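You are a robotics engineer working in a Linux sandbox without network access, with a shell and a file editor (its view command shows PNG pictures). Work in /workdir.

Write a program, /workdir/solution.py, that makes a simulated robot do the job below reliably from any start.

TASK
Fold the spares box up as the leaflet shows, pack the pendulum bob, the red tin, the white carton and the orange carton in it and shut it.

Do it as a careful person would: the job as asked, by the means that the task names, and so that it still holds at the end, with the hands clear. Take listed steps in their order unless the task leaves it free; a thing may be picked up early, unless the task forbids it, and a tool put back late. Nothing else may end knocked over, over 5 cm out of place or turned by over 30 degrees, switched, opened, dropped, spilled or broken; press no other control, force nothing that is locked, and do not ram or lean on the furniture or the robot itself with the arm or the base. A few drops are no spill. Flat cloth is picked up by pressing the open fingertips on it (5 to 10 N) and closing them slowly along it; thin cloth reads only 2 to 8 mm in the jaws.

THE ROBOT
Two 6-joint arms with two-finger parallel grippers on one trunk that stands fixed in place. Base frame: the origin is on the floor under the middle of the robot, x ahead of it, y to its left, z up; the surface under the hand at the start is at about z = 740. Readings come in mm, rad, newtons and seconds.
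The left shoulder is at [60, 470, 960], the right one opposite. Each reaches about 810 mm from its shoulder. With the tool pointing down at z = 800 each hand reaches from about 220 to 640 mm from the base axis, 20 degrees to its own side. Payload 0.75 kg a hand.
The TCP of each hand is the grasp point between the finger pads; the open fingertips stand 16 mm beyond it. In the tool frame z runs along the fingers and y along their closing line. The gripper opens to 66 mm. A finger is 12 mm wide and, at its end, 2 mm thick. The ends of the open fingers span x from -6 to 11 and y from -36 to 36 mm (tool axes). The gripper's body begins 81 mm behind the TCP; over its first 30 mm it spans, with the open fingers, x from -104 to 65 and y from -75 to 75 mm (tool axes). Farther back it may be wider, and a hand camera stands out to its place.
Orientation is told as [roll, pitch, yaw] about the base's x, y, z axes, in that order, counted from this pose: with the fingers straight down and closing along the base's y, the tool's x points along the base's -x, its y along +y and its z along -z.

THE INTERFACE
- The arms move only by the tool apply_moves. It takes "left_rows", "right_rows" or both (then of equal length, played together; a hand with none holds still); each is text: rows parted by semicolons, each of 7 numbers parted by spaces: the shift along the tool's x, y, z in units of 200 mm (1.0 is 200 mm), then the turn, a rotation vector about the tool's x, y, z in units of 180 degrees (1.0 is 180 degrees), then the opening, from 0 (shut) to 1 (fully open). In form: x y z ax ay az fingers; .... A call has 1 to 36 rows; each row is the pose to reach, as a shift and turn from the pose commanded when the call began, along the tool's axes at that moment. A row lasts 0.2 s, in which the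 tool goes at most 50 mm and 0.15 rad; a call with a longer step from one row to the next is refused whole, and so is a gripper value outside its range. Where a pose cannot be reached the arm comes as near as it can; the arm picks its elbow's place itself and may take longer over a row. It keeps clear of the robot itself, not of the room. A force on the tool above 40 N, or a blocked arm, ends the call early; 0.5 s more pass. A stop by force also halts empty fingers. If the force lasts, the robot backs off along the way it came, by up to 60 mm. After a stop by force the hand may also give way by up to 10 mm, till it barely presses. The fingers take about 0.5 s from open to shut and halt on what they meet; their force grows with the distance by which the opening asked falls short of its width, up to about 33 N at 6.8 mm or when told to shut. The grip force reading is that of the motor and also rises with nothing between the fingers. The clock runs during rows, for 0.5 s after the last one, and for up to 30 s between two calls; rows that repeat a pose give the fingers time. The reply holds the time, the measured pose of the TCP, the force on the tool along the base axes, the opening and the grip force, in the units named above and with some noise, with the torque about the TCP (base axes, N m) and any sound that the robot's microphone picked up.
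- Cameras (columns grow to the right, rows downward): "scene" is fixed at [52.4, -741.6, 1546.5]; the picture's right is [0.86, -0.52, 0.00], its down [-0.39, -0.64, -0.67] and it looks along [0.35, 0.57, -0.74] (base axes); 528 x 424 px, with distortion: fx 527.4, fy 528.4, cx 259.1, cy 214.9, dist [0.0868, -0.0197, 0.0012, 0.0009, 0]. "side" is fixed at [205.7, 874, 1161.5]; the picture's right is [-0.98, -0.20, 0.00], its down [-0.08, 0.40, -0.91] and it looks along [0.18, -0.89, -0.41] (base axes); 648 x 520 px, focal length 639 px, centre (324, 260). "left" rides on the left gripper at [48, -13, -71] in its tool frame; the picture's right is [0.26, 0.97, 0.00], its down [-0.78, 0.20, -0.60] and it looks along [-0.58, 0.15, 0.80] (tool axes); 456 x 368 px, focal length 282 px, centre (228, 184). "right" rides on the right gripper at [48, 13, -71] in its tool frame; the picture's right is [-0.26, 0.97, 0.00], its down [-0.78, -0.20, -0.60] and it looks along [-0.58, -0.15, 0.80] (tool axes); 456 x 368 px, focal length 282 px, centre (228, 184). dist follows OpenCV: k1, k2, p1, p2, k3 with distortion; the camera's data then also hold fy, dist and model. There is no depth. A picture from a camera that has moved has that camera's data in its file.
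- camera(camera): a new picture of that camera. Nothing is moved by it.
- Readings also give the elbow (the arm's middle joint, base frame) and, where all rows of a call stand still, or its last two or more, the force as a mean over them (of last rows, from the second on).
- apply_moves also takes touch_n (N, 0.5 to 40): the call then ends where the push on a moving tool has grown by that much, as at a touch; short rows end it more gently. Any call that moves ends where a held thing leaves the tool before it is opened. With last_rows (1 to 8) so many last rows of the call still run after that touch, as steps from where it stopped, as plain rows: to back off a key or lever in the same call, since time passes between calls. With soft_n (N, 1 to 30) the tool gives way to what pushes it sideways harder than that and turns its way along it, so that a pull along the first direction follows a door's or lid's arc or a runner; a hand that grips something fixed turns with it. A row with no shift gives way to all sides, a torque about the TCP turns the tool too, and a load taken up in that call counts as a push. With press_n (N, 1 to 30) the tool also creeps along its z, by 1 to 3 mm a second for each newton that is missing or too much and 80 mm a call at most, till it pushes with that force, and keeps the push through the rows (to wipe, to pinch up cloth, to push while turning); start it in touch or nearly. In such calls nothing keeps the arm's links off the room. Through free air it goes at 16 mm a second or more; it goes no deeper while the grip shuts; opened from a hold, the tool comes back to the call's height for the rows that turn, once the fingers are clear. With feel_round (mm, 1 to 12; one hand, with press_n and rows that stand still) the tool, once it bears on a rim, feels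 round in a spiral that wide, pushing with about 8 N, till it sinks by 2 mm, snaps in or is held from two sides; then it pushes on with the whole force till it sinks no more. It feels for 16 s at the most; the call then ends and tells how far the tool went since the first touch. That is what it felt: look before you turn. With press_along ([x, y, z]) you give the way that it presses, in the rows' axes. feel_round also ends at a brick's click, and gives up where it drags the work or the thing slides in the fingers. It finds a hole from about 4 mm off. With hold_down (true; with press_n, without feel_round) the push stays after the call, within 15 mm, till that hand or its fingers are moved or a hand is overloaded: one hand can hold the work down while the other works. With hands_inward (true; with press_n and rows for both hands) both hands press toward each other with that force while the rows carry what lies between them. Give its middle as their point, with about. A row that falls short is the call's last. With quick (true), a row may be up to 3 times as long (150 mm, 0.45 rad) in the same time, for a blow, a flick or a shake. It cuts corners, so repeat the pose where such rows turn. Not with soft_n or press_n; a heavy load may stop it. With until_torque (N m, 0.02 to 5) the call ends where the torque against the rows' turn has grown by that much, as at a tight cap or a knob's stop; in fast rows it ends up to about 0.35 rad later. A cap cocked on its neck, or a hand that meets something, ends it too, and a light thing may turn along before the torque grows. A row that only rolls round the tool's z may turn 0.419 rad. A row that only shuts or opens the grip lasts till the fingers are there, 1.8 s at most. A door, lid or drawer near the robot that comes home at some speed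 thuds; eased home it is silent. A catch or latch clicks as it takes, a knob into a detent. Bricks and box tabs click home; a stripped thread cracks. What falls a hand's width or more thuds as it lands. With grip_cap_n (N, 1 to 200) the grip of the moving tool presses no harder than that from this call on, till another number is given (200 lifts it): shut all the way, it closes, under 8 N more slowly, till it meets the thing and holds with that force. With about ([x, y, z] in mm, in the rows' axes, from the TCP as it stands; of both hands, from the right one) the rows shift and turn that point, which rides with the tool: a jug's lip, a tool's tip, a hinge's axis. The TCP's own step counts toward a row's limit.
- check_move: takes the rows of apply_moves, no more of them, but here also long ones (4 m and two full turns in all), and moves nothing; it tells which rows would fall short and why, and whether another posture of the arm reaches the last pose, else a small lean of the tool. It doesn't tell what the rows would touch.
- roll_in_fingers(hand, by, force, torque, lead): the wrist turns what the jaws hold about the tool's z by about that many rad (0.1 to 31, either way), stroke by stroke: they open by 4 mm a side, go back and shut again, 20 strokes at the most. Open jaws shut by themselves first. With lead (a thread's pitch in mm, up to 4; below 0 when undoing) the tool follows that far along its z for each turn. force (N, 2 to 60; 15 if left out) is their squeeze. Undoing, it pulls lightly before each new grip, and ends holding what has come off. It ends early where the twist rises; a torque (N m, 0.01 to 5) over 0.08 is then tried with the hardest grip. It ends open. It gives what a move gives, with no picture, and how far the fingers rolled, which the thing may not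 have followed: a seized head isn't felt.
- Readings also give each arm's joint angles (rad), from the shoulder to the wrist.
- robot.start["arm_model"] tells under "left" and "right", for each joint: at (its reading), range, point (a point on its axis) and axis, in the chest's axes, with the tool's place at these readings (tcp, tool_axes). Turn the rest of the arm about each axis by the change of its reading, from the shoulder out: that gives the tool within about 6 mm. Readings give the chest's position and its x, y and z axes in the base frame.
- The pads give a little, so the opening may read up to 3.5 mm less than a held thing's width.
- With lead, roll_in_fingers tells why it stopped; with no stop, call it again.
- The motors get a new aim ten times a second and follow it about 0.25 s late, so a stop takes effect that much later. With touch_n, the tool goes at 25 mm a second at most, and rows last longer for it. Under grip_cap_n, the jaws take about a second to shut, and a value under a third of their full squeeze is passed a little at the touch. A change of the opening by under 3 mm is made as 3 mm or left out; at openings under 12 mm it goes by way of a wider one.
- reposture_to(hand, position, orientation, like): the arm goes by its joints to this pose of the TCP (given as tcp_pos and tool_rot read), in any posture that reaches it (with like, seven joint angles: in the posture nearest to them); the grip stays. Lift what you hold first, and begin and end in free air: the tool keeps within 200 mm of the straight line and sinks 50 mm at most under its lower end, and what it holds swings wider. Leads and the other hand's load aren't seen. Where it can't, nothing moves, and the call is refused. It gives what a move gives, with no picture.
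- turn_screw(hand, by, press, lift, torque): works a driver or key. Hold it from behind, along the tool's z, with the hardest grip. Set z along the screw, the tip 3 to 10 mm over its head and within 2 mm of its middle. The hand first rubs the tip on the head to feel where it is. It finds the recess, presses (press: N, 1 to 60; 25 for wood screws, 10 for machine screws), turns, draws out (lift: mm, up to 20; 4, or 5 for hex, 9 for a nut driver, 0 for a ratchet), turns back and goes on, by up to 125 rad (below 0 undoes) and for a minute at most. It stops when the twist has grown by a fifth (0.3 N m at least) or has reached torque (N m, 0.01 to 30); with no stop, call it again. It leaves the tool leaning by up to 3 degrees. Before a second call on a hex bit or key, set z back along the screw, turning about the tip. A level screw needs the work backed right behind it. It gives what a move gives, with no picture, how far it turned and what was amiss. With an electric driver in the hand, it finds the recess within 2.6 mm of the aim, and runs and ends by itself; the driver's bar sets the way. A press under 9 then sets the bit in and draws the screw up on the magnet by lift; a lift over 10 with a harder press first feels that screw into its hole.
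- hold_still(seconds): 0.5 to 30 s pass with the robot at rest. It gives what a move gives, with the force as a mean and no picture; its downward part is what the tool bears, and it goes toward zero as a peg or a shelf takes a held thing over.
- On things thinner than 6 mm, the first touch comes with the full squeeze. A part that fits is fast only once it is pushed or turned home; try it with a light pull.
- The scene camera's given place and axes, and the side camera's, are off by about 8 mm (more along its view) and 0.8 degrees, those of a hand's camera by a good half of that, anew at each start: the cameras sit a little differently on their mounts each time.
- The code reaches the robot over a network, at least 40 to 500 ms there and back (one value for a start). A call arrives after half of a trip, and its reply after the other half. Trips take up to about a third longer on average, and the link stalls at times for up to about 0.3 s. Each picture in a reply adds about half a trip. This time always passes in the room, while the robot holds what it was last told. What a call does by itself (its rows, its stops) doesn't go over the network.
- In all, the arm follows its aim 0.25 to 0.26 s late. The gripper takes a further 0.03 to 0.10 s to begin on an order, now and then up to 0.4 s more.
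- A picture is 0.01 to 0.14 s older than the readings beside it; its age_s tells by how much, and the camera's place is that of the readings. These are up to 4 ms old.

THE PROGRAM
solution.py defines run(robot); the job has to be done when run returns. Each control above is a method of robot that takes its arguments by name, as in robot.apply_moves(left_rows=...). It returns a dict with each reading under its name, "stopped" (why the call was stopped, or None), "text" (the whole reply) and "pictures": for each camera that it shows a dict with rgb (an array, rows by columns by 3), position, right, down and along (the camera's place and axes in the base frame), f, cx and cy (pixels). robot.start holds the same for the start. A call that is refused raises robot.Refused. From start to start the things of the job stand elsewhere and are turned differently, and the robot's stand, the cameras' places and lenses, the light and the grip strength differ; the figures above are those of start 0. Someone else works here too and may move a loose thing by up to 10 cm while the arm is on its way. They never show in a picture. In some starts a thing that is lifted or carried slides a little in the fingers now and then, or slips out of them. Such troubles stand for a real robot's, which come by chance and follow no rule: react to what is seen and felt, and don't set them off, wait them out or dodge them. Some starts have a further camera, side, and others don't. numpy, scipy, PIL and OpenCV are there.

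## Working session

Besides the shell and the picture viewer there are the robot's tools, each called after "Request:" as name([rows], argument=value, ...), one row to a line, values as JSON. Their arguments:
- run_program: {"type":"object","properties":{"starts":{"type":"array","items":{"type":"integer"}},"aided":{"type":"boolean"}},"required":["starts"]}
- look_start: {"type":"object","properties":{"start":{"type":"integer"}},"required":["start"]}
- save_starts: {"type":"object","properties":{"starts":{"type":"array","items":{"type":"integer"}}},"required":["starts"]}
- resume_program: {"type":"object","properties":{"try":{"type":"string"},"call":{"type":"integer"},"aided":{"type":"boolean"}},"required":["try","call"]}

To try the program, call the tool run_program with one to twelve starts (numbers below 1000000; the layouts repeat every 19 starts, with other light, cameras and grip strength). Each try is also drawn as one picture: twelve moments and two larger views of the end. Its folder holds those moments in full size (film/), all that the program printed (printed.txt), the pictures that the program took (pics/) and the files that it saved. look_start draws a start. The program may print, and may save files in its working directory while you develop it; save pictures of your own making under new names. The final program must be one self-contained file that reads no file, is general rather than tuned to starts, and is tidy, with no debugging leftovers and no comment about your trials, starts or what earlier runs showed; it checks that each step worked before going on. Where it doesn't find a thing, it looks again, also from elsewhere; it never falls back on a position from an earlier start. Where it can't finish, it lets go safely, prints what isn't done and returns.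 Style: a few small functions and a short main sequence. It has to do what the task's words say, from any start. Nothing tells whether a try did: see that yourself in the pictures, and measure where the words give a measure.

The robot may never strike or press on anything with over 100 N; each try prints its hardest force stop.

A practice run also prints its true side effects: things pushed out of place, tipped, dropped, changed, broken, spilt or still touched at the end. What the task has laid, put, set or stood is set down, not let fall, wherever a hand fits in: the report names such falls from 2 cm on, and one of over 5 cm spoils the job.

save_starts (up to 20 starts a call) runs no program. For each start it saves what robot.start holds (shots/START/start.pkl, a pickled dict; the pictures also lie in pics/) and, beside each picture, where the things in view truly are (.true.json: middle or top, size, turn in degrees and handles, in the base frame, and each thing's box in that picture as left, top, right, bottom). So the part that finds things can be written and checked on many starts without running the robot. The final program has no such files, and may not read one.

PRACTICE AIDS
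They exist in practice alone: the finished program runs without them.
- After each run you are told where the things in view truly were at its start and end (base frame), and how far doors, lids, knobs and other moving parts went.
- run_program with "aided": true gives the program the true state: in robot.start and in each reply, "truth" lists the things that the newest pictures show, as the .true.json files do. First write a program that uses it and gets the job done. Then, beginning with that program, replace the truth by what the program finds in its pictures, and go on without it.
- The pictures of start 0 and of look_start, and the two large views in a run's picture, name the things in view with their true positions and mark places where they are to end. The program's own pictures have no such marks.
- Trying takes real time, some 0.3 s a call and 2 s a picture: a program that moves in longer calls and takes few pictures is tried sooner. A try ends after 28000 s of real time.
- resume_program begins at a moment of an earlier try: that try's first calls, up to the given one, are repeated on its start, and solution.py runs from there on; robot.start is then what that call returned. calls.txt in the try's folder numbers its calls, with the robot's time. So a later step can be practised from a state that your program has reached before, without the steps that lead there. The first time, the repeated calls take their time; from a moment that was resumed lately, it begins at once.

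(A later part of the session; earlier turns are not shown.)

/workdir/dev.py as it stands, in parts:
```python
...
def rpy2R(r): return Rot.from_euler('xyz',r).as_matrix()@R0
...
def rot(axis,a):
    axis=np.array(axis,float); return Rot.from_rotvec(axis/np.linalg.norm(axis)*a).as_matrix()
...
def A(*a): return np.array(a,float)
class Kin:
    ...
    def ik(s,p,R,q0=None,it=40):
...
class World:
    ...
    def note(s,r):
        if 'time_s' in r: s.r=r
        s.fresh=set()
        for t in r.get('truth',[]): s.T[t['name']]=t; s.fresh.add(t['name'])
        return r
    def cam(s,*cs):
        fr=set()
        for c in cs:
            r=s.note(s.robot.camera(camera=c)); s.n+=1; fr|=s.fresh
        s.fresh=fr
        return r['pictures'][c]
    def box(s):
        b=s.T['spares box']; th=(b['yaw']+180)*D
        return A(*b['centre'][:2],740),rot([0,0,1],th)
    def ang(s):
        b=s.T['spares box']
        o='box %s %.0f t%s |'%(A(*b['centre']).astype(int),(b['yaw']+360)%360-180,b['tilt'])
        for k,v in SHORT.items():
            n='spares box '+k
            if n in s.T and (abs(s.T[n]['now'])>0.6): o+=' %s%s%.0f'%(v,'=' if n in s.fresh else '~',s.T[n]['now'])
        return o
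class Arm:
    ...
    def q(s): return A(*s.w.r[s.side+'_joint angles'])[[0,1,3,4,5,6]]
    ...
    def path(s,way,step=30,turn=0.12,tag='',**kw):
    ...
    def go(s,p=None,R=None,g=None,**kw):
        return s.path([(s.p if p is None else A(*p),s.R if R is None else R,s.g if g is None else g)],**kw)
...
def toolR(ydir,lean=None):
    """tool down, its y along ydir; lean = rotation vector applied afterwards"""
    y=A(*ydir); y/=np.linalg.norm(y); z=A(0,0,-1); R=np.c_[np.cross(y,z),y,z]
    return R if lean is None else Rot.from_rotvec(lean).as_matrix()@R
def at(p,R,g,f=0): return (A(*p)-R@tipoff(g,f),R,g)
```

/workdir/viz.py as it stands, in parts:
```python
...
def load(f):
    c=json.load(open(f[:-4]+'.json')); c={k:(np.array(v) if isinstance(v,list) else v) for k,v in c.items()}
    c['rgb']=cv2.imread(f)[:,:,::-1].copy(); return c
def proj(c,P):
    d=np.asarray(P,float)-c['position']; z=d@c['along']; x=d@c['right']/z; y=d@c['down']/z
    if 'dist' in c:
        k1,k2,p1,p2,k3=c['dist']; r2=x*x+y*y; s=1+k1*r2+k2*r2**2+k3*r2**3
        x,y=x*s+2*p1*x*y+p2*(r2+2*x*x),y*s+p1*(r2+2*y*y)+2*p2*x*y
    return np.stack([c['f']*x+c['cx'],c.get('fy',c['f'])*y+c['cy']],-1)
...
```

Request:
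run_program(starts=[14], aided=true)

```text
start 14: the program ran to its end; ended at 40 s after 36 calls; force stops 0; side effects: wp is still touched; picture: runs/006_start14/film.png
truly, at the start (base frame, mm): spares box middle [365.0, -130.0, 741.0], turned 171.0 degrees; pendulum bob middle [343.0, 99.0, 749.0], turned -134.0 degrees; spares box inside top [365.0, -131.0, 743.0], turned 171.0 degrees; red tin middle [439.0, 160.0, 749.0], turned 12.0 degrees; white carton middle [322.0, 244.0, 749.0], turned 73.0 degrees; orange carton middle [583.0, -30.0, 750.0], turned -1.0 degrees; spares box right side middle [255.0, -112.0, 741.0], turned to 0.0 degrees (shut 90.0, open 0.0); spares box back wall middle [348.0, -240.0, 741.0], turned to -0.0 degrees (shut 90.0, open 0.0); spares box front wall middle [382.0, -20.0, 741.0], turned to -0.0 degrees (shut 90.0, open 0.0); spares box right back ear middle [238.0, -222.0, 741.0], turned to 0.0 degrees (shut 90.0, open 0.0); spares box left side middle [475.0, -147.0, 741.0], turned to 0.0 degrees (shut 90.0, open 0.0); spares box right front ear middle [273.0, -1.0, 741.0], turned to -0.0 degrees (shut 90.0, open 0.0); spares box wall top middle [387.0, 8.0, 741.0], turned to -0.0 degrees (shut 90.0, open 0.0); spares box left back ear middle [458.0, -256.0, 741.0], turned to 0.0 degrees (shut 90.0, open 0.0); spares box inner wall middle [391.0, 35.0, 741.0], turned to 0.0 degrees (shut 90.0, open 0.0); spares box left front ear middle [492.0, -36.0, 741.0], turned to -0.0 degrees (shut 90.0, open 0.0)
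truly, at the end (base frame, mm): spares box middle [365.0, -140.0, 741.0], turned 168.0 degrees; pendulum bob middle [343.0, 99.0, 749.0], turned -134.0 degrees; spares box inside top [365.0, -142.0, 743.0], turned 168.0 degrees; red tin middle [439.0, 160.0, 749.0], turned 12.0 degrees; white carton middle [322.0, 244.0, 749.0], turned 73.0 degrees; orange carton middle [583.0, -30.0, 750.0], turned -1.0 degrees; spares box front wall middle [388.0, -31.0, 742.0], turned to 0.0 degrees (shut 90.0, open 0.0); spares box left side middle [474.0, -163.0, 742.0], turned to 0.6 degrees (shut 90.0, open 0.0); spares box wall top middle [393.0, -4.0, 742.0], turned to -0.0 degrees (shut 90.0, open 0.0); spares box inner wall middle [399.0, 23.0, 742.0], turned to -0.0 degrees (shut 90.0, open 0.0); spares box left back ear middle [451.0, -271.0, 742.0], turned to 0.0 degrees (shut 90.0, open 0.0); spares box right front ear middle [279.0, -7.0, 742.0], turned to 0.0 degrees (shut 90.0, open 0.0); spares box left front ear middle [497.0, -53.0, 742.0], turned to 0.0 degrees (shut 90.0, open 0.0); spares box right side middle [256.0, -117.0, 742.0], turned to 0.1 degrees (shut 90.0, open 0.0); spares box back wall middle [342.0, -249.0, 741.0], turned to 0.0 degrees (shut 90.0, open 0.0); spares box left lid wing middle [419.0, -376.0, 742.0], turned to 0.1 degrees (shut 90.0, open 0.0)
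truly, parts that move: spares box right side turns from 90 (shut) to 0 (open) degrees: 0 at the start, 0 to 0.1 on the way, 0.1 at the end; spares box back wall turns from 90 (shut) to 0 (open) degrees: -0 at the start, -0 to -0 on the way, 0 at the end; spares box front wall turns from 90 (shut) to 0 (open) degrees: -0 at the start, -0 to -0 on the way, 0 at the end; spares box right back ear turns from 90 (shut) to 0 (open) degrees: 0 at the start, 0 to 0 on the way, 0 at the end; spares box left side turns from 90 (shut) to 0 (open) degrees: 0 at the start, 0 to 2.9 on the way, 0.6 at the end; spares box right front ear turns from 90 (shut) to 0 (open) degrees: -0 at the start, -0 to -0 on the way, 0 at the end; spares box wall top turns from 90 (shut) to 0 (open) degrees: -0 at the start, -0 to -0 on the way, -0 at the end; spares box left back ear turns from 90 (shut) to 0 (open) degrees: 0 at the start, 0 to 0 on the way, 0 at the end
x [ 369 -137  741] -9 t0 |
  5 r          [ 316.  -464.5  876.3] err [1.9 2.7 0.7] [ 0.4 -0.5  0.1] F [ 0.2 -0.3  2.3] g 65.9 0.2   box [ 369 -138  741] -9 t0 |
  6 r          [ 313.2 -462.   793.1] err [-0.9  5.2  2.5] [ 1.2 -0.1  0. ] F [-3.9  0.8  4.9] g 65.9 0.1   box [ 369 -138  741] -9 t0 |
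  7 r down     [ 313.  -461.6  774.6] err [-1.1  5.6  2. ] [ 1.3  0.1 -0.1] F [-5.1  1.3  5.9] g 65.9 0.0   box [ 369 -138  741] -9 t0 |
  9 r in       [ 319.6 -449.5  773.4] err [3.1 2.9 0.8] [ 1.1 -0.4 -0.1] F [ 4.1 -3.7  0.9] g 65.9 0.1   box [ 369 -138  741] -9 t0 |
 11 r in       [ 320.8 -439.4  772.6] err [2.8 3.1 0. ] [ 1.1 -0.3 -0.1] F [ 4.  -2.9 -2.5] g 65.9 0.1   box [ 369 -138  741] -9 t0 |
 13 r in       [ 322.4 -429.1  772.1] err [ 2.8  3.6 -0.5] [ 1.2 -0.1  0. ] F [ 5.9 -3.4 -4.4] g 65.9 0.1   box [ 369 -138  741] -9 t0 |
 15 r up       [ 321.3 -429.   782.4] err [ 1.7  3.7 -3.2] [ 0.9  0.  -0.1] F [  5.2  -2.9 -10.3] g 65.9 0.1   box [ 370 -138  741] -9 t0 |
 17 r up       [ 321.8 -429.   797.3] err [ 2.2  3.7 -3.3] [ 0.9  0.  -0.1] F [  6.5  -3.3 -10.1] g 65.9 0.1   box [ 370 -138  741] -9 t0 |
 19 r up       [ 321.7 -429.   812.5] err [ 2.1  3.7 -3.1] [1.  0.1 0. ] F [ 6.6 -2.4 -9.9] g 65.9 0.0   box [ 370 -138  741] -9 t0 |
 21 r away     [ 309.7 -470.4  831.1] err [-2.9  6.7 -4.5] [ 1.5  0.6 -0. ] F [-0.8  1.5 -8.2] g 65.9 0.0   box [ 370 -138  741] -9 t0 |
 23 r          [ 480.7 -184.5  846. ] err [-0.8 -1.   2. ] [ 0.   0.3 -0.1] F [-16.   -8.8   0.6] g 65.9 0.1   box [ 370 -138  741] -9 t0 |
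 24 r          [ 484.9 -182.1  784.2] err [3.4 1.4 5.2] [ 0.3 -0.1 -0.2] F [3.4 1.9 3.8] g 65.9 0.1   box [ 370 -139  741] -9 t0 |
 25 r down     [ 484.8 -182.3  766.6] err [3.3 1.2 5.6] [ 0.3 -0.1 -0.3] F [3.1 0.9 4.1] g 65.9 0.1   box [ 370 -139  741] -9 t0 |
 27 r in       [ 469.5 -185.7  761. ] err [12.7 -6.1  0. ] [ 0.4 -0.6 -0.9] F [21.1 10.5 -0.8] g 65.9 0.0   box [ 369 -139  741] -10 t0 |
 29 r up       [ 465.  -189.3  763.7] err [  8.2  -9.7 -10.3] [-0.6  0.3 -1.5] F [17.6  6.6 -8.7] g 65.9 0.6   box [ 366 -140  741] -11 t0 | LS=3
 31 r up       [ 453.5 -177.7  773.2] err [ -1.4   1.6 -10.8] [-0.4  1.   0.1] F [13.7  9.3 -7.8] g 65.9 0.0   box [ 365 -140  741] -12 t0 |
 33 r up       [ 451.8 -178.6  783.7] err [ -0.1   0.2 -10.3] [-0.4  0.9  0. ] F [16.  10.  -6.3] g 65.9 0.1   box [ 365 -140  741] -12 t0 |
 35 r up       [ 447.9 -178.7  793.8] err [  0.9  -0.7 -10.2] [-0.4  0.9 -0.1] F [15.9  8.8 -7.2] g 65.9 0.1   box [ 365 -140  741] -12 t0 |
```

```bash
cd /workdir; cat >> dev.py <<'EOF'
def press(a,n,way=None,rows=4,tag='press',dirn=(0,0,-1),**kw):
    way=way or [(a.p,a.R,a.g)]*rows
    return a.path(way,press_n=n,press_along=[float(x) for x in a.R.T@A(*dirn)],tag=tag,**kw)
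def shift(a,d,R=None,g=None): return (a.p+A(*d),a.R if R is None else R,a.g if g is None else g)
EOF
cat > solution.py <<'EOF'
import sys; sys.path.insert(0,'/workdir')
from dev import *
def run(robot):
    w=World(robot); L=w.arm['left']; R=w.arm['right']
    o,B=w.box(); u,v,z=B.T
    P=lambda a,b,c: o+B@A(a,b,c)
    R.go(P(0,-250,250))
    RL=rpy2R([0,-0.6,-1.05])
    L.path([at(P(0,60,80),RL,0)]); L.path([at(P(0,60,10),RL,0)])
    r=press(L,8,hold_down=True); print(r['text'][:300])
    # wedge under flap
    o,B=w.box(); u,v,z=B.T
    R1=toolR(v,u*50*D)
    R.path([at(P(0,-355,100),R1,1,-1)])
    R.path([at(P(0,-355,5),R1,1,-1)]); 
    r=press(R,2); w.cam('right'); print(r['time_s'])
    r=press(R,2,[shift(R,v*15)],step=3); w.cam('right'); print(r['time_s'])
    r=press(R,2,[shift(R,v*15)],step=3); w.cam('right')
    r=press(R,2,[shift(R,v*15)],step=3); w.cam('right')
    for h in (10,15,15):
        R.path([shift(R,z*h+v*5)],step=5,tag='up'); w.cam('right')
    R.path([at(P(0,-360,60),R1,1,-1)],tag='away'); w.cam('right')
EOF
```

```text
(no output)
```

Request:
run_program(starts=[14], aided=true)

```text
start 14: the program ran to its end; ended at 26 s after 22 calls; force stops 0; side effects: wp is still touched; picture: runs/007_start14/film.png
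truly, at the start (base frame, mm): spares box middle [365.0, -130.0, 741.0], turned 171.0 degrees; pendulum bob middle [343.0, 99.0, 749.0], turned -134.0 degrees; spares box inside top [365.0, -131.0, 743.0], turned 171.0 degrees; red tin middle [439.0, 160.0, 749.0], turned 12.0 degrees; white carton middle [322.0, 244.0, 749.0], turned 73.0 degrees; orange carton middle [583.0, -30.0, 750.0], turned -1.0 degrees; spares box right side middle [255.0, -112.0, 741.0], turned to 0.0 degrees (shut 90.0, open 0.0); spares box back wall middle [348.0, -240.0, 741.0], turned to -0.0 degrees (shut 90.0, open 0.0); spares box front wall middle [382.0, -20.0, 741.0], turned to -0.0 degrees (shut 90.0, open 0.0); spares box right back ear middle [238.0, -222.0, 741.0], turned to 0.0 degrees (shut 90.0, open 0.0); spares box left side middle [475.0, -147.0, 741.0], turned to 0.0 degrees (shut 90.0, open 0.0); spares box right front ear middle [273.0, -1.0, 741.0], turned to -0.0 degrees (shut 90.0, open 0.0); spares box wall top middle [387.0, 8.0, 741.0], turned to -0.0 degrees (shut 90.0, open 0.0); spares box left back ear middle [458.0, -256.0, 741.0], turned to 0.0 degrees (shut 90.0, open 0.0); spares box inner wall middle [391.0, 35.0, 741.0], turned to 0.0 degrees (shut 90.0, open 0.0); spares box left front ear middle [492.0, -36.0, 741.0], turned to -0.0 degrees (shut 90.0, open 0.0)
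truly, at the end (base frame, mm): spares box middle [368.0, -136.0, 741.0], turned 171.0 degrees; pendulum bob middle [343.0, 99.0, 749.0], turned -134.0 degrees; spares box inside top [368.0, -138.0, 743.0], turned 171.0 degrees; red tin middle [439.0, 160.0, 749.0], turned 12.0 degrees; white carton middle [322.0, 244.0, 749.0], turned 73.0 degrees; orange carton middle [583.0, -30.0, 750.0], turned -1.0 degrees; spares box front wall middle [387.0, -27.0, 741.0], turned to 0.0 degrees (shut 90.0, open 0.0); spares box wall top middle [391.0, 1.0, 742.0], turned to -0.0 degrees (shut 90.0, open 0.0); spares box lid flap middle [317.0, -451.0, 742.0], turned to 0.0 degrees (shut 90.0, open 0.0); spares box inner wall middle [396.0, 28.0, 742.0], turned to -0.0 degrees (shut 90.0, open 0.0); spares box right front ear middle [277.0, -7.0, 742.0], turned to 0.0 degrees (shut 90.0, open 0.0); spares box left front ear middle [496.0, -43.0, 742.0], turned to 0.0 degrees (shut 90.0, open 0.0); spares box right side middle [259.0, -118.0, 742.0], turned to 0.0 degrees (shut 90.0, open 0.0); spares box left side middle [478.0, -154.0, 742.0], turned to 0.0 degrees (shut 90.0, open 0.0); spares box lid middle [333.0, -351.0, 741.0], turned to -0.0 degrees (shut 90.0, open 0.0); spares box left lid wing middle [432.0, -370.0, 742.0], turned to 0.0 degrees (shut 90.0, open 0.0)
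truly, parts that move: spares box right side turns from 90 (shut) to 0 (open) degrees: 0 at the start, 0 to 0 on the way, 0 at the end; spares box back wall turns from 90 (shut) to 0 (open) degrees: -0 at the start, -0 to -0 on the way, 0 at the end; spares box front wall turns from 90 (shut) to 0 (open) degrees: -0 at the start, -0 to -0 on the way, 0 at the end; spares box right back ear turns from 90 (shut) to 0 (open) degrees: 0 at the start, 0 to 0 on the way, 0 at the end; spares box left side turns from 90 (shut) to 0 (open) degrees: 0 at the start, 0 to 0 on the way, 0 at the end; spares box right front ear turns from 90 (shut) to 0 (open) degrees: -0 at the start, -0 to -0 on the way, 0 at the end; spares box wall top turns from 90 (shut) to 0 (open) degrees: -0 at the start, -0 to -0 on the way, -0 at the end; spares box left back ear turns from 90 (shut) to 0 (open) degrees: 0 at the start, 0 to 0 on the way, 0 at the end
  1 r          [ 327.  -375.8  988. ] err [ 1.1  1.1 -2. ] [ 0.2  0.6 -0.1] F [10.4  4.1  2.1] g 65.9 0.0   box [ 365 -130  741] -9 t0 |
  2 l          [371.5 -59.4 834.1] err [ 0.6  5.3 -0.5] [0.5 0.2 0.6] F [-7.1 11.   2.2] g 0.0 24.7   box [ 365 -130  741] -9 t0 |
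  3 l          [372.2 -61.6 764.3] err [ 1.3  3.1 -0.3] [0.6 0.2 0.3] F [-4.5 10.3  5.1] g 0.0 24.9   box [ 365 -130  741] -9 t0 |
  4 l press    [374.2 -65.4 760. ] err [ 3.3 -0.7 -4.6] [-0.2 -0.4  0.2] F [-6.1 10.   9.8] g 0.0 24.3   box [ 367 -134  741] -9 t0 |
time_s: 8.1
left_tcp_pos: [374.2, -65.4, 760.0]
left_tool_rot: [0.005, -0.607, -1.049]
left_wrist_force: [-6.1, 10.0, 9.8]
left_mean force: [-6.12, 11.3, 7.92]
left_still pressing with: 8
left_ft_torque: [0.22, 0.23, 0.05]
left_grip_width: 0.0
left_grasp_force: 24.3
left_joint angles: [1.04, 0.876, 
  5 r          [ 315.  -472.9  874.4] err [-0.3  3.3 -1.2] [ 0.6 -0.2  0.1] F [-2.9  2.4  2.4] g 65.9 0.1   box [ 368 -135  741] -9 t0 |
  6 r          [ 313.9 -471.4  782.2] err [-1.4  4.8  1.6] [ 1.4  0.1 -0.1] F [-5.9  3.   5.2] g 65.9 0.2   box [ 368 -135  741] -9 t0 |
  7 r press    [ 314.4 -471.6  779.5] err [-0.9  4.6 -1.1] [ 1.2 -0.  -0.1] F [-3.5  1.7  5.6] g 65.9 0.1   box [ 368 -135  741] -9 t0 |
13.3
  9 r press    [ 322.  -459.7  775.6] err [ 5.3 -2.9 -3.9] [-0.3 -0.6 -0. ] F [ 2.7 -3.5  3.9] g 65.9 0.0   box [ 368 -135  741] -9 t0 |
15.3
 11 r press    [ 324.1 -445.3  772.2] err [-0.2 -0.4 -3.4] [0. 0. 0.] F [ 3.4 -3.2  3.2] g 65.9 0.1   box [ 368 -136  741] -9 t0 |
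 13 r press    [ 327.  -430.   769.2] err [ 0.6  0.5 -3. ] [ 0.  -0.  -0.2] F [ 3.1 -2.6  5. ] g 65.9 0.1   box [ 368 -136  741] -9 t0 |
 15 r up       [ 324.6 -424.1  773.7] err [-3.2  1.  -5.5] [0.1 0.7 0.1] F [  5.2  -1.9 -10.3] g 65.9 0.0   box [ 368 -136  741] -9 t0 |
 17 r up       [ 325.9 -419.4  788.1] err [-2.7  0.7 -6.1] [0.1 0.7 0.1] F [  4.7  -3.1 -10.6] g 65.9 0.0   box [ 368 -136  741] -9 t0 |
 19 r up       [ 326.7 -414.5  804. ] err [-2.6  0.7 -5.2] [0.1 0.7 0.1] F [ 6.6 -2.7 -9.7] g 65.9 0.0   box [ 368 -136  741] -9 t0 |
 21 r away     [ 308.4 -475.6  828.8] err [-6.2  5.5 -6.8] [0.6 1.2 0.2] F [-1.2  2.2 -8.2] g 65.9 0.1   box [ 368 -136  741] -9 t0 |
```

```bash
cd /workdir; cat > boxfit.py <<'EOF'
import numpy as np, cv2
from dev import *
from viz import proj, load
TH=3.0
def mirror(p): return [(-a,b) for a,b in p][::-1]
def sym(p): return p+mirror(p)
_side=[(86.5,-83.3),(136,-83.3),(136,83.3),(86.5,83.3)]
_fear=[(88.5,83.3),(134.3,83.3),(134.3,122),(124.5,142),(88.5,142)]
_bear=[(a,-b) for a,b in _fear][::-1]
_wing=[(82,-292),(124,-277),(124,-186),(117,-171),(108,-158),(96,-147.5),(82,-142)]
# name: parent, hinge point, hinge axis, outline (counter-clockwise), all in the flat blank
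PANELS={
 'base':(None,None,None,[(86.5,-86.5),(86.5,86.5),(-86.5,86.5),(-86.5,-86.5)]),
 'LS':('base',(86.5,0),(0,-1),_side),'RS':('base',(-86.5,0),(0,1),mirror(_side)),
 'LF':('LS',(0,83.3),(1,0),_fear),'RF':('RS',(0,83.3),(1,0),mirror(_fear)),
 'LB':('LS',(0,-83.3),(-1,0),_bear),'RB':('RS',(0,-83.3),(-1,0),mirror(_bear)),
 'F':('base',(0,86.5),(1,0),sym([(86,86.5),(86,135.5)])),
 'T':('F',(0,135.5),(1,0),sym([(83.5,135.5),(83.5,142.3)])),
 'I':('T',(0,142.3),(1,0),sym([(83.5,142.3),(80.5,189),(64,189),(62,192.5),(33,192.5),(31,189)])),
 'B':('base',(0,-86.5),(-1,0),sym([(85,-135.7),(85,-86.5)])),
 'LID':('B',(0,-135.7),(-1,0),sym([(82,-299.7),(82,-135.7)])),
 'LW':('LID',(82,0),(0,-1),_wing),'RW':('LID',(-82,0),(0,1),mirror(_wing)),
 'FL':('LID',(0,-299.7),(-1,0),sym([(66,-341),(78,-299.7)])),
}
def frames(ang):
    F={}
    for n,(par,pt,ax,_) in PANELS.items():
        if par is None: F[n]=(np.eye(3),np.zeros(3)); continue
        R=rot([*ax,0],ang.get(n,0)*D); p=A(*pt,TH/2); Rp,tp=F[par]
        F[n]=(Rp@R,Rp@(p-R@p)+tp)
    return F
def flat_samples(step=5):
    P=[];N=[]
    polys=[np.array(v[3],np.float32) for v in PANELS.values()]
    for poly in polys:
        for a,b in zip(poly,np.roll(poly,-1,0)):
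            l=np.linalg.norm(b-a); n=A(b[1]-a[1],a[0]-b[0])/l; k=max(1,int(l/step))
            for t in (np.arange(k)+.5)/k:
                p=a+(b-a)*t; q=p+n*4.5
                if all(cv2.pointPolygonTest(o,(float(q[0]),float(q[1])),False)<0 for o in polys): P.append([*p,TH]); N.append([*n,0])
    return np.array(P),np.array(N)
FP,FN=flat_samples()
def sample(im,px): return cv2.remap(im,(px[...,0]-.5).astype(np.float32),(px[...,1]-.5).astype(np.float32),cv2.INTER_LINEAR,borderValue=np.nan)
def moved(c,x):
    Q=Rot.from_rotvec(x[3:6]).as_matrix(); d=dict(c); d['position']=c['position']+x[:3]
    for k in('right','down','along'): d[k]=Q@c[k]
    return d
def fit_flat(c,o,B,prior=(15,0.07),ranges=(45,45,30,30,20,12,8,5,4,3)):
    rgb=cv2.GaussianBlur(c['rgb'].astype(np.float32),(0,0),0.8)
    r,g,b=rgb.transpose(2,0,1); s=r+g+b+30
    card=(r-b)/s; blue=card<-0.05
    E=np.clip(card,-0.12,0.12).astype(np.float32); red=np.ascontiguousarray(r)
    P=o+FP@B.T; N=FN@B.T; x=np.zeros(6); W0=np.diag([1/prior[0]]*3+[1/prior[1]]*3)
    for rg in ranges:
        cc=moved(c,x); ok=(P-cc['position'])@cc['along']>20
        p=proj(cc,P); n=proj(cc,P+N)-p; t=proj(cc,P+np.cross(N,[0,0,1]))-p
        t/=np.linalg.norm(t,axis=1)[:,None]; m=np.c_[t[:,1],-t[:,0]]; m*=np.sign((m*n).sum(1))[:,None]
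        ks=np.arange(-rg-4,rg+4.01,0.5); px=p[:,None]+ks[None,:,None]*m[:,None]
        e=sample(E,px); sc=np.nan_to_num(np.minimum(e[:,:-16],-e[:,16:]),nan=-1); kk=ks[8:-8]
        gr=np.nan_to_num(sample(red,px)); gr=gr[:,7:-9]-gr[:,9:-7]
        sc=np.where(sc>0.03,gr,0)*np.exp(-0.5*(kk/rg)**2); i=sc.argmax(1); ok&=(sc.max(1)>3)&(i>0)&(i<len(kk)-1)
        j=np.clip(i,1,len(kk)-2); a_=np.arange(len(j)); y0,y1,y2=gr[a_,j-1],gr[a_,j],gr[a_,j+1]
        d=kk[j]+0.5*np.clip(0.5*(y0-y2)/np.minimum(y0-2*y1+y2,-1e-3),-1,1)
        J=np.stack([((proj(moved(c,x+h),P)-p)*m).sum(1)/h.sum() for h in np.diag([.1]*3+[1e-4]*3)],1)[ok]; d=d[ok]
        dx=np.zeros(6); sg=max(0.5,rg/5)
        for _ in range(6):
            w=1/(1+((d-J@dx)/sg)**2)/sg**2
            dx=np.linalg.solve(J.T@(J*w[:,None])+W0**2,J.T@(w*d)-W0**2@x)
        x=x+dx
    res=d-J@dx
    return x,dict(n=int(ok.sum()),rms=float(np.median(abs(res))*1.48),sd=np.sqrt(np.diag(np.linalg.inv(J.T@(J*w[:,None])+W0**2))),res=res,ok=ok,J=J,scale=np.abs((m*n).sum(1))[ok])
def draw(c,o,B,ang={},s=2):
    im=cv2.resize(c['rgb'][:,:,::-1],None,fx=s,fy=s,interpolation=cv2.INTER_CUBIC); F=frames(ang)
    for n,(R,t) in F.items():
        poly=np.array([[*p,TH] for p in PANELS[n][3]])
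        pts=np.concatenate([np.linspace(a,b,8) for a,b in zip(poly,np.roll(poly,-1,0))]); pts=o+(pts@R.T+t)@B.T
        px=proj(c,pts); z=(pts-c['position'])@c['along']
        for k in range(len(px)-1):
            if min(z[k],z[k+1])>15 and np.abs(px[k:k+2]).max()<2000: cv2.line(im,tuple((px[k]*s*16-8).astype(int)),tuple((px[k+1]*s*16-8).astype(int)),(0,255,0),1,cv2.LINE_AA,4)
    return im
EOF
python3 - <<'EOF'
import sys; sys.path.insert(0,'/workdir')
from boxfit import *
import glob
np.set_printoptions(precision=2)
ims=[]
o=A(402,-218,740); B=rot([0,0,1],12*D)
acc=np.zeros(len(FP)); cnt=np.zeros(len(FP))
for f in ['runs/003_start0/pics/002_right.png','runs/003_start0/pics/004_right.png','runs/002_start0/pics/013_right.png','runs/002_start0/pics/016_right.png','runs/002_start0/pics/018_right.png','runs/004_start0/pics/003_right.png','runs/003_start0/pics/000_right.png','runs/003_start0/pics/009_left.png','runs/003_start0/pics/000_scene.png','runs/003_start0/pics/000_side.png']:
    c=load(f); x,i=fit_flat(c,o,B); print(f[5:],x[:3],x[3:]/D,i['n'],round(i['rms'],2),i['sd'][:3],i['sd'][3:]/D)
    ims.append(draw(moved(c,x),o,B))
cv2.imwrite('v/a.png',np.vstack([np.hstack(ims[:2]),np.hstack(ims[4:6])]))
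EOF
```

```text
003_start0/pics/002_right.png [-1.68  0.72  5.93] [-0.04 -0.02  1.92] 237 0.37 [1.46 0.74 0.23] [0.09 0.19 0.03]
003_start0/pics/004_right.png [-2.91  2.74  8.42] [0.08 0.41 1.93] 204 0.24 [2.51 1.12 0.53] [0.14 0.34 0.05]
002_start0/pics/013_right.png [2.19 2.41 6.18] [-0.45  0.71  2.23] 176 0.33 [0.99 0.54 0.14] [0.07 0.16 0.03]
002_start0/pics/016_right.png [-5.42  0.24  7.53] [ 0.32 -0.    2.19] 148 0.45 [1.86 0.92 0.57] [0.15 0.31 0.06]
002_start0/pics/018_right.png [ 1.86 -6.4  10.31] [0.35 1.51 3.42] 84 0.25 [1.04 1.46 1.04] [0.24 0.26 0.16]
004_start0/pics/003_right.png [ 3.72 -7.86  6.08] [-1.15  0.15  2.62] 71 0.21 [0.42 1.09 2.12] [0.56 0.21 0.15]
003_start0/pics/000_right.png [-5.78 -1.96  4.11] [-0.96 -0.25  2.48] 134 0.3 [1.12 0.89 0.35] [0.1  0.17 0.06]
003_start0/pics/009_left.png [ 4.16 11.2   0.85] [-0.82  0.06  0.19] 203 0.16 [1.11 1.2  0.92] [0.09 0.13 0.06]
003_start0/pics/000_scene.png [-8.24 19.81  1.24] [ 0.24 -0.63 -0.01] 306 0.2 [1.25 1.74 1.8 ] [0.11 0.09 0.06]
003_start0/pics/000_side.png [1.18 2.84 4.58] [ 0.36 -0.19 -0.09] 282 0.25 [1.03 0.81 0.94] [0.04 0.08 0.04]
```

View /workdir/v/a.png

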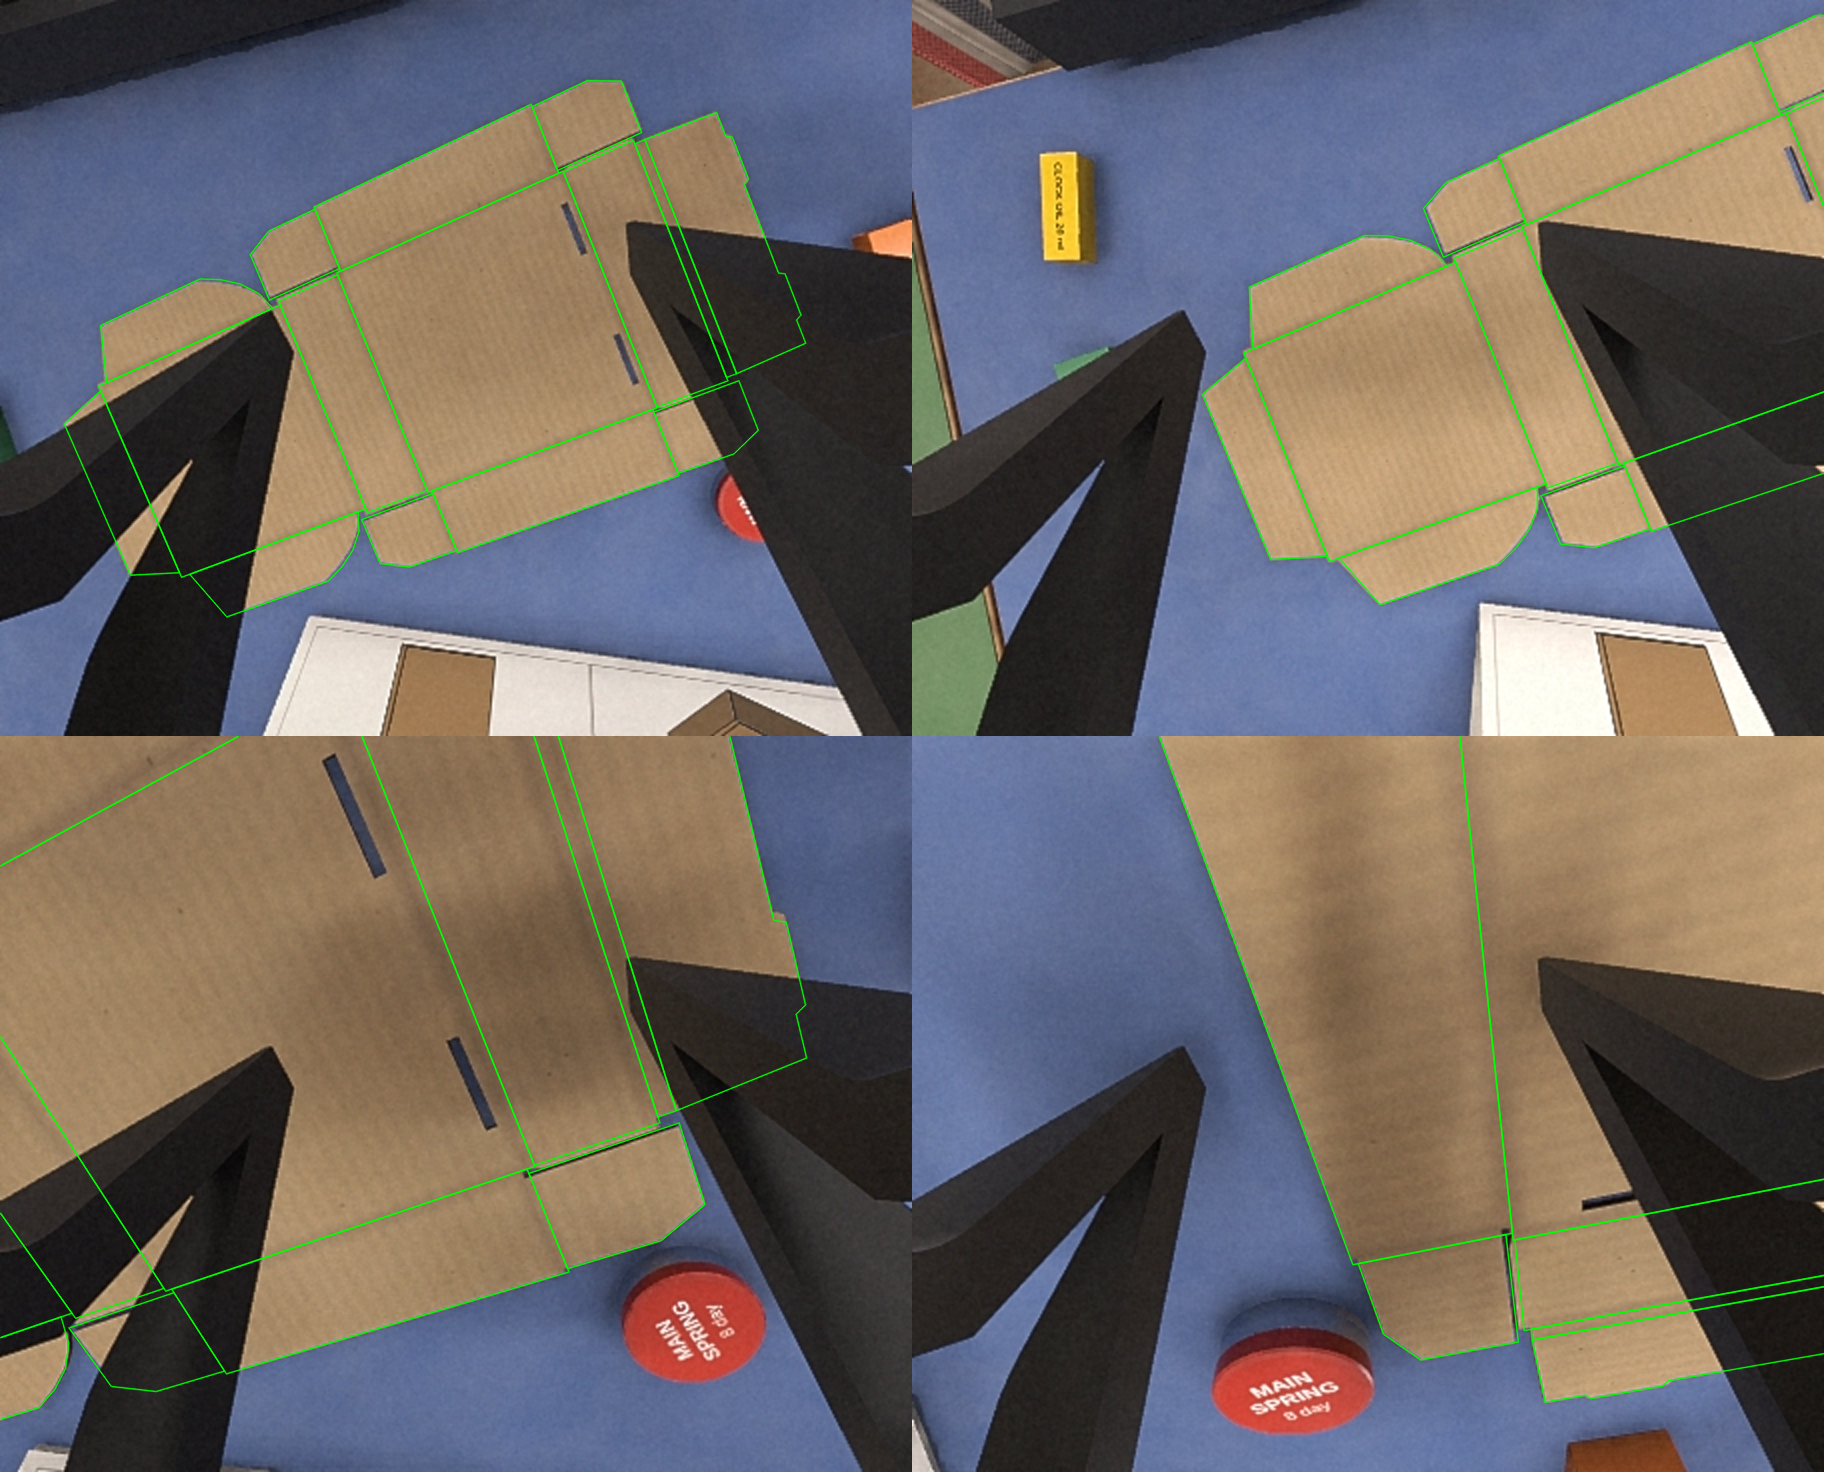

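```bash
cd /workdir; cat > solution.py <<'EOF'
import sys; sys.path.insert(0,'/workdir')
from dev import *
def run(robot):
    sys.stdout=open('log.txt','w')
    w=World(robot); L=w.arm['left']; R=w.arm['right']
    o,B=w.box(); data=[]; rng=np.random.default_rng(1)
    for a,other,park,sg in ((R,L,(300,350,1000),-1),(L,R,(300,-520,1000),1)):
        other.go(park,rpy2R([0,0,0]))
        K=Kin(robot.start['arm_model'][a.side]); n=0
        cam=A(48,-13*sg,-71); al=A(-.58,.15*sg,.8)
        for _ in range(3000):
            lean=rng.uniform(0,0.9); az=rng.uniform(-np.pi,np.pi)
            Rt=rot([np.cos(az),np.sin(az),0],lean)@rpy2R([0,0,rng.uniform(-1.5,1.5)-sg*0.8])
            d=Rt@al
            if d[2]>-0.55: continue
            tgt=o+B@A(rng.uniform(-40,40),rng.uniform(-150,120),0)
            p=tgt-d*rng.uniform(220,380)-Rt@cam
            if p[2]<860 or p[0]>480 or p[0]<230 or (p-Rt[:,2]*200)[0]>540: continue
            q,e=K.ik(p,Rt,a.q)
            if e>1 or q[3]>1.4 or q[3]<-1.4 or q[4]<0.35 or q[2]<0.35: continue
            if np.abs(q-a.q).max()>1.8: continue
            a.go(p,Rt,step=45,turn=0.145); 
            r=robot.hold_still(seconds=0.5); w.note(r)
            c=w.cam(a.side)
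            data.append(dict(side=a.side,r={k:v for k,v in r.items() if k not in('text','truth','pictures')},c=c)); n+=1
            if n>=26: break
        a.go(a.p+A(0,0,60))
        a.go((330,sg*200,1000),rpy2R([0,0,0]))
    pickle.dump(dict(data=data,o=o,B=B,model=robot.start['arm_model']),open('cal.pkl','wb'))
    sys.stdout.flush()
EOF
```

```text
(no output)
```

Request:
run_program(starts=[14,3,16], aided=true)

```text
start 14: the program ran to its end; ended at 195 s after 162 calls; force stops 0; side effects: none; picture: runs/008_start14/film.png
truly, at the start (base frame, mm): spares box middle [365.0, -130.0, 741.0], turned 171.0 degrees; pendulum bob middle [343.0, 99.0, 749.0], turned -134.0 degrees; spares box inside top [365.0, -131.0, 743.0], turned 171.0 degrees; red tin middle [439.0, 160.0, 749.0], turned 12.0 degrees; white carton middle [322.0, 244.0, 749.0], turned 73.0 degrees; orange carton middle [583.0, -30.0, 750.0], turned -1.0 degrees; spares box right side middle [255.0, -112.0, 741.0], turned to 0.0 degrees (shut 90.0, open 0.0); spares box back wall middle [348.0, -240.0, 741.0], turned to -0.0 degrees (shut 90.0, open 0.0); spares box front wall middle [382.0, -20.0, 741.0], turned to -0.0 degrees (shut 90.0, open 0.0); spares box right back ear middle [238.0, -222.0, 741.0], turned to 0.0 degrees (shut 90.0, open 0.0); spares box left side middle [475.0, -147.0, 741.0], turned to 0.0 degrees (shut 90.0, open 0.0); spares box right front ear middle [273.0, -1.0, 741.0], turned to -0.0 degrees (shut 90.0, open 0.0); spares box wall top middle [387.0, 8.0, 741.0], turned to -0.0 degrees (shut 90.0, open 0.0); spares box left back ear middle [458.0, -256.0, 741.0], turned to 0.0 degrees (shut 90.0, open 0.0); spares box inner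 wall middle [391.0, 35.0, 741.0], turned to 0.0 degrees (shut 90.0, open 0.0); spares box left front ear middle [492.0, -36.0, 741.0], turned to -0.0 degrees (shut 90.0, open 0.0)
truly, at the end (base frame, mm): spares box middle [365.0, -130.0, 741.0], turned 171.0 degrees; pendulum bob middle [343.0, 99.0, 749.0], turned -134.0 degrees; spares box inside top [365.0, -131.0, 743.0], turned 171.0 degrees; red tin middle [439.0, 160.0, 749.0], turned 12.0 degrees; white carton middle [322.0, 244.0, 749.0], turned 73.0 degrees; orange carton middle [583.0, -30.0, 750.0], turned -1.0 degrees; spares box lid flap middle [316.0, -445.0, 741.0], turned to 0.0 degrees (shut 90.0, open 0.0); yellow carton middle [310.0, -635.0, 750.0], turned -10.0 degrees; pendulum spider middle [452.0, 330.0, 765.0], turned -92.0 degrees; spares box inner wall middle [391.0, 35.0, 741.0], turned to 0.0 degrees (shut 90.0, open 0.0); spares box lid middle [331.0, -344.0, 741.0], turned to 0.0 degrees (shut 90.0, open 0.0); green carton middle [450.0, -640.0, 749.0], turned 7.0 degrees; spares box wall top middle [387.0, 8.0, 741.0], turned to -0.0 degrees (shut 90.0, open 0.0); spares box right lid wing middle [231.0, -332.0, 741.0], turned to 0.0 degrees (shut 90.0, open 0.0); spares box left lid wing middle [431.0, -363.0, 741.0], turned to 0.0 degrees (shut 90.0, open 0.0); spares box right front ear middle [273.0, -1.0, 741.0], turned to -0.0 degrees (shut 90.0, open 0.0)
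truly, parts that move: spares box right side turns from 90 (shut) to 0 (open) degrees: 0 at the start, 0 to 0 on the way, 0 at the end; spares box back wall turns from 90 (shut) to 0 (open) degrees: -0 at the start, -0 to -0 on the way, -0 at the end; spares box front wall turns from 90 (shut) to 0 (open) degrees: -0 at the start, -0 to -0 on the way, -0 at the end; spares box right back ear turns from 90 (shut) to 0 (open) degrees: 0 at the start, 0 to 0 on the way, 0 at the end; spares box left side turns from 90 (shut) to 0 (open) degrees: 0 at the start, 0 to 0 on the way, 0 at the end; spares box right front ear turns from 90 (shut) to 0 (open) degrees: -0 at the start, -0 to -0 on the way, -0 at the end; spares box wall top turns from 90 (shut) to 0 (open) degrees: -0 at the start, -0 to -0 on the way, -0 at the end; spares box left back ear turns from 90 (shut) to 0 (open) degrees: 0 at the start, 0 to 0 on the way, 0 at the end

start 3: the program ran to its end; ended at 177 s after 162 calls; force stops 0; side effects: none; picture: runs/008_start3/film.png
truly, at the start (base frame, mm): spares box middle [390.0, -164.0, 741.0], turned 164.0 degrees; pendulum bob middle [472.0, 149.0, 749.0], turned -8.0 degrees; spares box inside top [390.0, -165.0, 743.0], turned 164.0 degrees; red tin middle [422.0, 54.0, 749.0], turned -123.0 degrees; white carton middle [388.0, 319.0, 749.0], turned -88.0 degrees; orange carton middle [637.0, 106.0, 750.0], turned -164.0 degrees; spares box right side middle [283.0, -133.0, 741.0], turned to 0.0 degrees (shut 90.0, open 0.0); spares box right front ear middle [314.0, -25.0, 741.0], turned to -0.0 degrees (shut 90.0, open 0.0); pendulum spider middle [452.0, 330.0, 765.0], turned -92.0 degrees; spares box front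 wall middle [421.0, -57.0, 741.0], turned to -0.0 degrees (shut 90.0, open 0.0); spares box wall top middle [428.0, -30.0, 741.0], turned to -0.0 degrees (shut 90.0, open 0.0); spares box right back ear middle [253.0, -240.0, 741.0], turned to 0.0 degrees (shut 90.0, open 0.0); spares box back wall middle [360.0, -271.0, 741.0], turned to -0.0 degrees (shut 90.0, open 0.0); spares box inner wall middle [436.0, -3.0, 741.0], turned to 0.0 degrees (shut 90.0, open 0.0); spares box left side middle [497.0, -194.0, 741.0], turned to 0.0 degrees (shut 90.0, open 0.0); spares box left front ear middle [528.0, -86.0, 741.0], turned to -0.0 degrees (shut 90.0, open 0.0)
truly, at the end (base frame, mm): spares box middle [390.0, -164.0, 741.0], turned 164.0 degrees; pendulum bob middle [472.0, 149.0, 749.0], turned -8.0 degrees; spares box inside top [390.0, -165.0, 743.0], turned 164.0 degrees; red tin middle [422.0, 54.0, 749.0], turned -123.0 degrees; white carton middle [388.0, 319.0, 749.0], turned -88.0 degrees; orange carton middle [637.0, 106.0, 750.0], turned -164.0 degrees; spares box lid flap middle [303.0, -470.0, 741.0], turned to 0.0 degrees (shut 90.0, open 0.0); yellow carton middle [310.0, -635.0, 750.0], turned -10.0 degrees; spares box lid middle [331.0, -373.0, 741.0], turned to 0.0 degrees (shut 90.0, open 0.0); pendulum spider middle [452.0, 330.0, 765.0], turned -92.0 degrees; spares box left lid wing middle [427.0, -403.0, 741.0], turned to 0.0 degrees (shut 90.0, open 0.0); spares box right lid wing middle [233.0, -348.0, 741.0], turned to 0.0 degrees (shut 90.0, open 0.0); green carton middle [450.0, -640.0, 749.0], turned 7.0 degrees; spares box right front ear middle [314.0, -25.0, 741.0], turned to -0.0 degrees (shut 90.0, open 0.0); spares box inner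 wall middle [436.0, -3.0, 741.0], turned to 0.0 degrees (shut 90.0, open 0.0); spares box wall top middle [428.0, -30.0, 741.0], turned to -0.0 degrees (shut 90.0, open 0.0)
truly, parts that move: spares box right side turns from 90 (shut) to 0 (open) degrees: 0 at the start, 0 to 0 on the way, 0 at the end; spares box right front ear turns from 90 (shut) to 0 (open) degrees: -0 at the start, -0 to -0 on the way, -0 at the end; spares box front wall turns from 90 (shut) to 0 (open) degrees: -0 at the start, -0 to -0 on the way, -0 at the end; spares box wall top turns from 90 (shut) to 0 (open) degrees: -0 at the start, -0 to -0 on the way, -0 at the end; spares box right back ear turns from 90 (shut) to 0 (open) degrees: 0 at the start, 0 to 0 on the way, 0 at the end; spares box back wall turns from 90 (shut) to 0 (open) degrees: -0 at the start, -0 to -0 on the way, -0 at the end; spares box inner wall turns from 90 (shut) to 0 (open) degrees: 0 at the start, 0 to 0 on the way, 0 at the end; spares box left side turns from 90 (shut) to 0 (open) degrees: 0 at the start, 0 to 0 on the way, 0 at the end

start 16: the program ran to its end; ended at 177 s after 162 calls; force stops 0; side effects: none; picture: runs/008_start16/film.png
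truly, at the start (base frame, mm): spares box middle [394.0, -163.0, 741.0], turned -168.0 degrees; pendulum bob middle [548.0, 117.0, 749.0], turned 132.0 degrees; spares box inside top [394.0, -164.0, 743.0], turned -168.0 degrees; red tin middle [449.0, 138.0, 749.0], turned -91.0 degrees; white carton middle [246.0, 304.0, 749.0], turned 67.0 degrees; orange carton middle [352.0, 101.0, 750.0], turned 75.0 degrees; pendulum spider middle [402.0, 330.0, 765.0], turned -92.0 degrees; spares box right side middle [285.0, -186.0, 741.0], turned to 0.0 degrees (shut 90.0, open 0.0); spares box front wall middle [371.0, -54.0, 741.0], turned to -0.0 degrees (shut 90.0, open 0.0); spares box right front ear middle [262.0, -75.0, 741.0], turned to -0.0 degrees (shut 90.0, open 0.0); spares box wall top middle [365.0, -26.0, 741.0], turned to -0.0 degrees (shut 90.0, open 0.0); spares box inner wall middle [360.0, 0.0, 741.0], turned to 0.0 degrees (shut 90.0, open 0.0); spares box back wall middle [417.0, -272.0, 741.0], turned to -0.0 degrees (shut 90.0, open 0.0); spares box right back ear middle [308.0, -294.0, 741.0], turned to 0.0 degrees (shut 90.0, open 0.0); spares box left side middle [503.0, -140.0, 741.0], turned to 0.0 degrees (shut 90.0, open 0.0); spares box left front ear middle [480.0, -30.0, 741.0], turned to -0.0 degrees (shut 90.0, open 0.0)
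truly, at the end (base frame, mm): spares box middle [394.0, -163.0, 741.0], turned -168.0 degrees; pendulum bob middle [548.0, 117.0, 749.0], turned 132.0 degrees; spares box inside top [394.0, -164.0, 743.0], turned -168.0 degrees; red tin middle [449.0, 138.0, 749.0], turned -91.0 degrees; white carton middle [246.0, 304.0, 749.0], turned 67.0 degrees; orange carton middle [352.0, 101.0, 750.0], turned 75.0 degrees; yellow carton middle [260.0, -635.0, 750.0], turned -10.0 degrees; spares box right lid wing middle [340.0, -399.0, 741.0], turned to 0.0 degrees (shut 90.0, open 0.0); pendulum spider middle [402.0, 330.0, 765.0], turned -92.0 degrees; green carton middle [400.0, -640.0, 749.0], turned 7.0 degrees; spares box lid flap middle [459.0, -475.0, 741.0], turned to 0.0 degrees (shut 90.0, open 0.0); spares box inner wall middle [360.0, 0.0, 741.0], turned to 0.0 degrees (shut 90.0, open 0.0); spares box lid middle [439.0, -375.0, 741.0], turned to 0.0 degrees (shut 90.0, open 0.0); spares box right back ear middle [308.0, -294.0, 741.0], turned to 0.0 degrees (shut 90.0, open 0.0); spares box wall top middle [365.0, -26.0, 741.0], turned to -0.0 degrees (shut 90.0, open 0.0); spares box front wall middle [371.0, -54.0, 741.0], turned to -0.0 degrees (shut 90.0, open 0.0)
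truly, parts that move: spares box right side turns from 90 (shut) to 0 (open) degrees: 0 at the start, 0 to 0 on the way, 0 at the end; spares box front wall turns from 90 (shut) to 0 (open) degrees: -0 at the start, -0 to -0 on the way, -0 at the end; spares box right front ear turns from 90 (shut) to 0 (open) degrees: -0 at the start, -0 to -0 on the way, -0 at the end; spares box wall top turns from 90 (shut) to 0 (open) degrees: -0 at the start, -0 to -0 on the way, -0 at the end; spares box inner wall turns from 90 (shut) to 0 (open) degrees: 0 at the start, 0 to 0 on the way, 0 at the end; spares box back wall turns from 90 (shut) to 0 (open) degrees: -0 at the start, -0 to -0 on the way, -0 at the end; spares box right back ear turns from 90 (shut) to 0 (open) degrees: 0 at the start, 0 to 0 on the way, 0 at the end; spares box left side turns from 90 (shut) to 0 (open) degrees: 0 at the start, 0 to 0 on the way, 0 at the end
```

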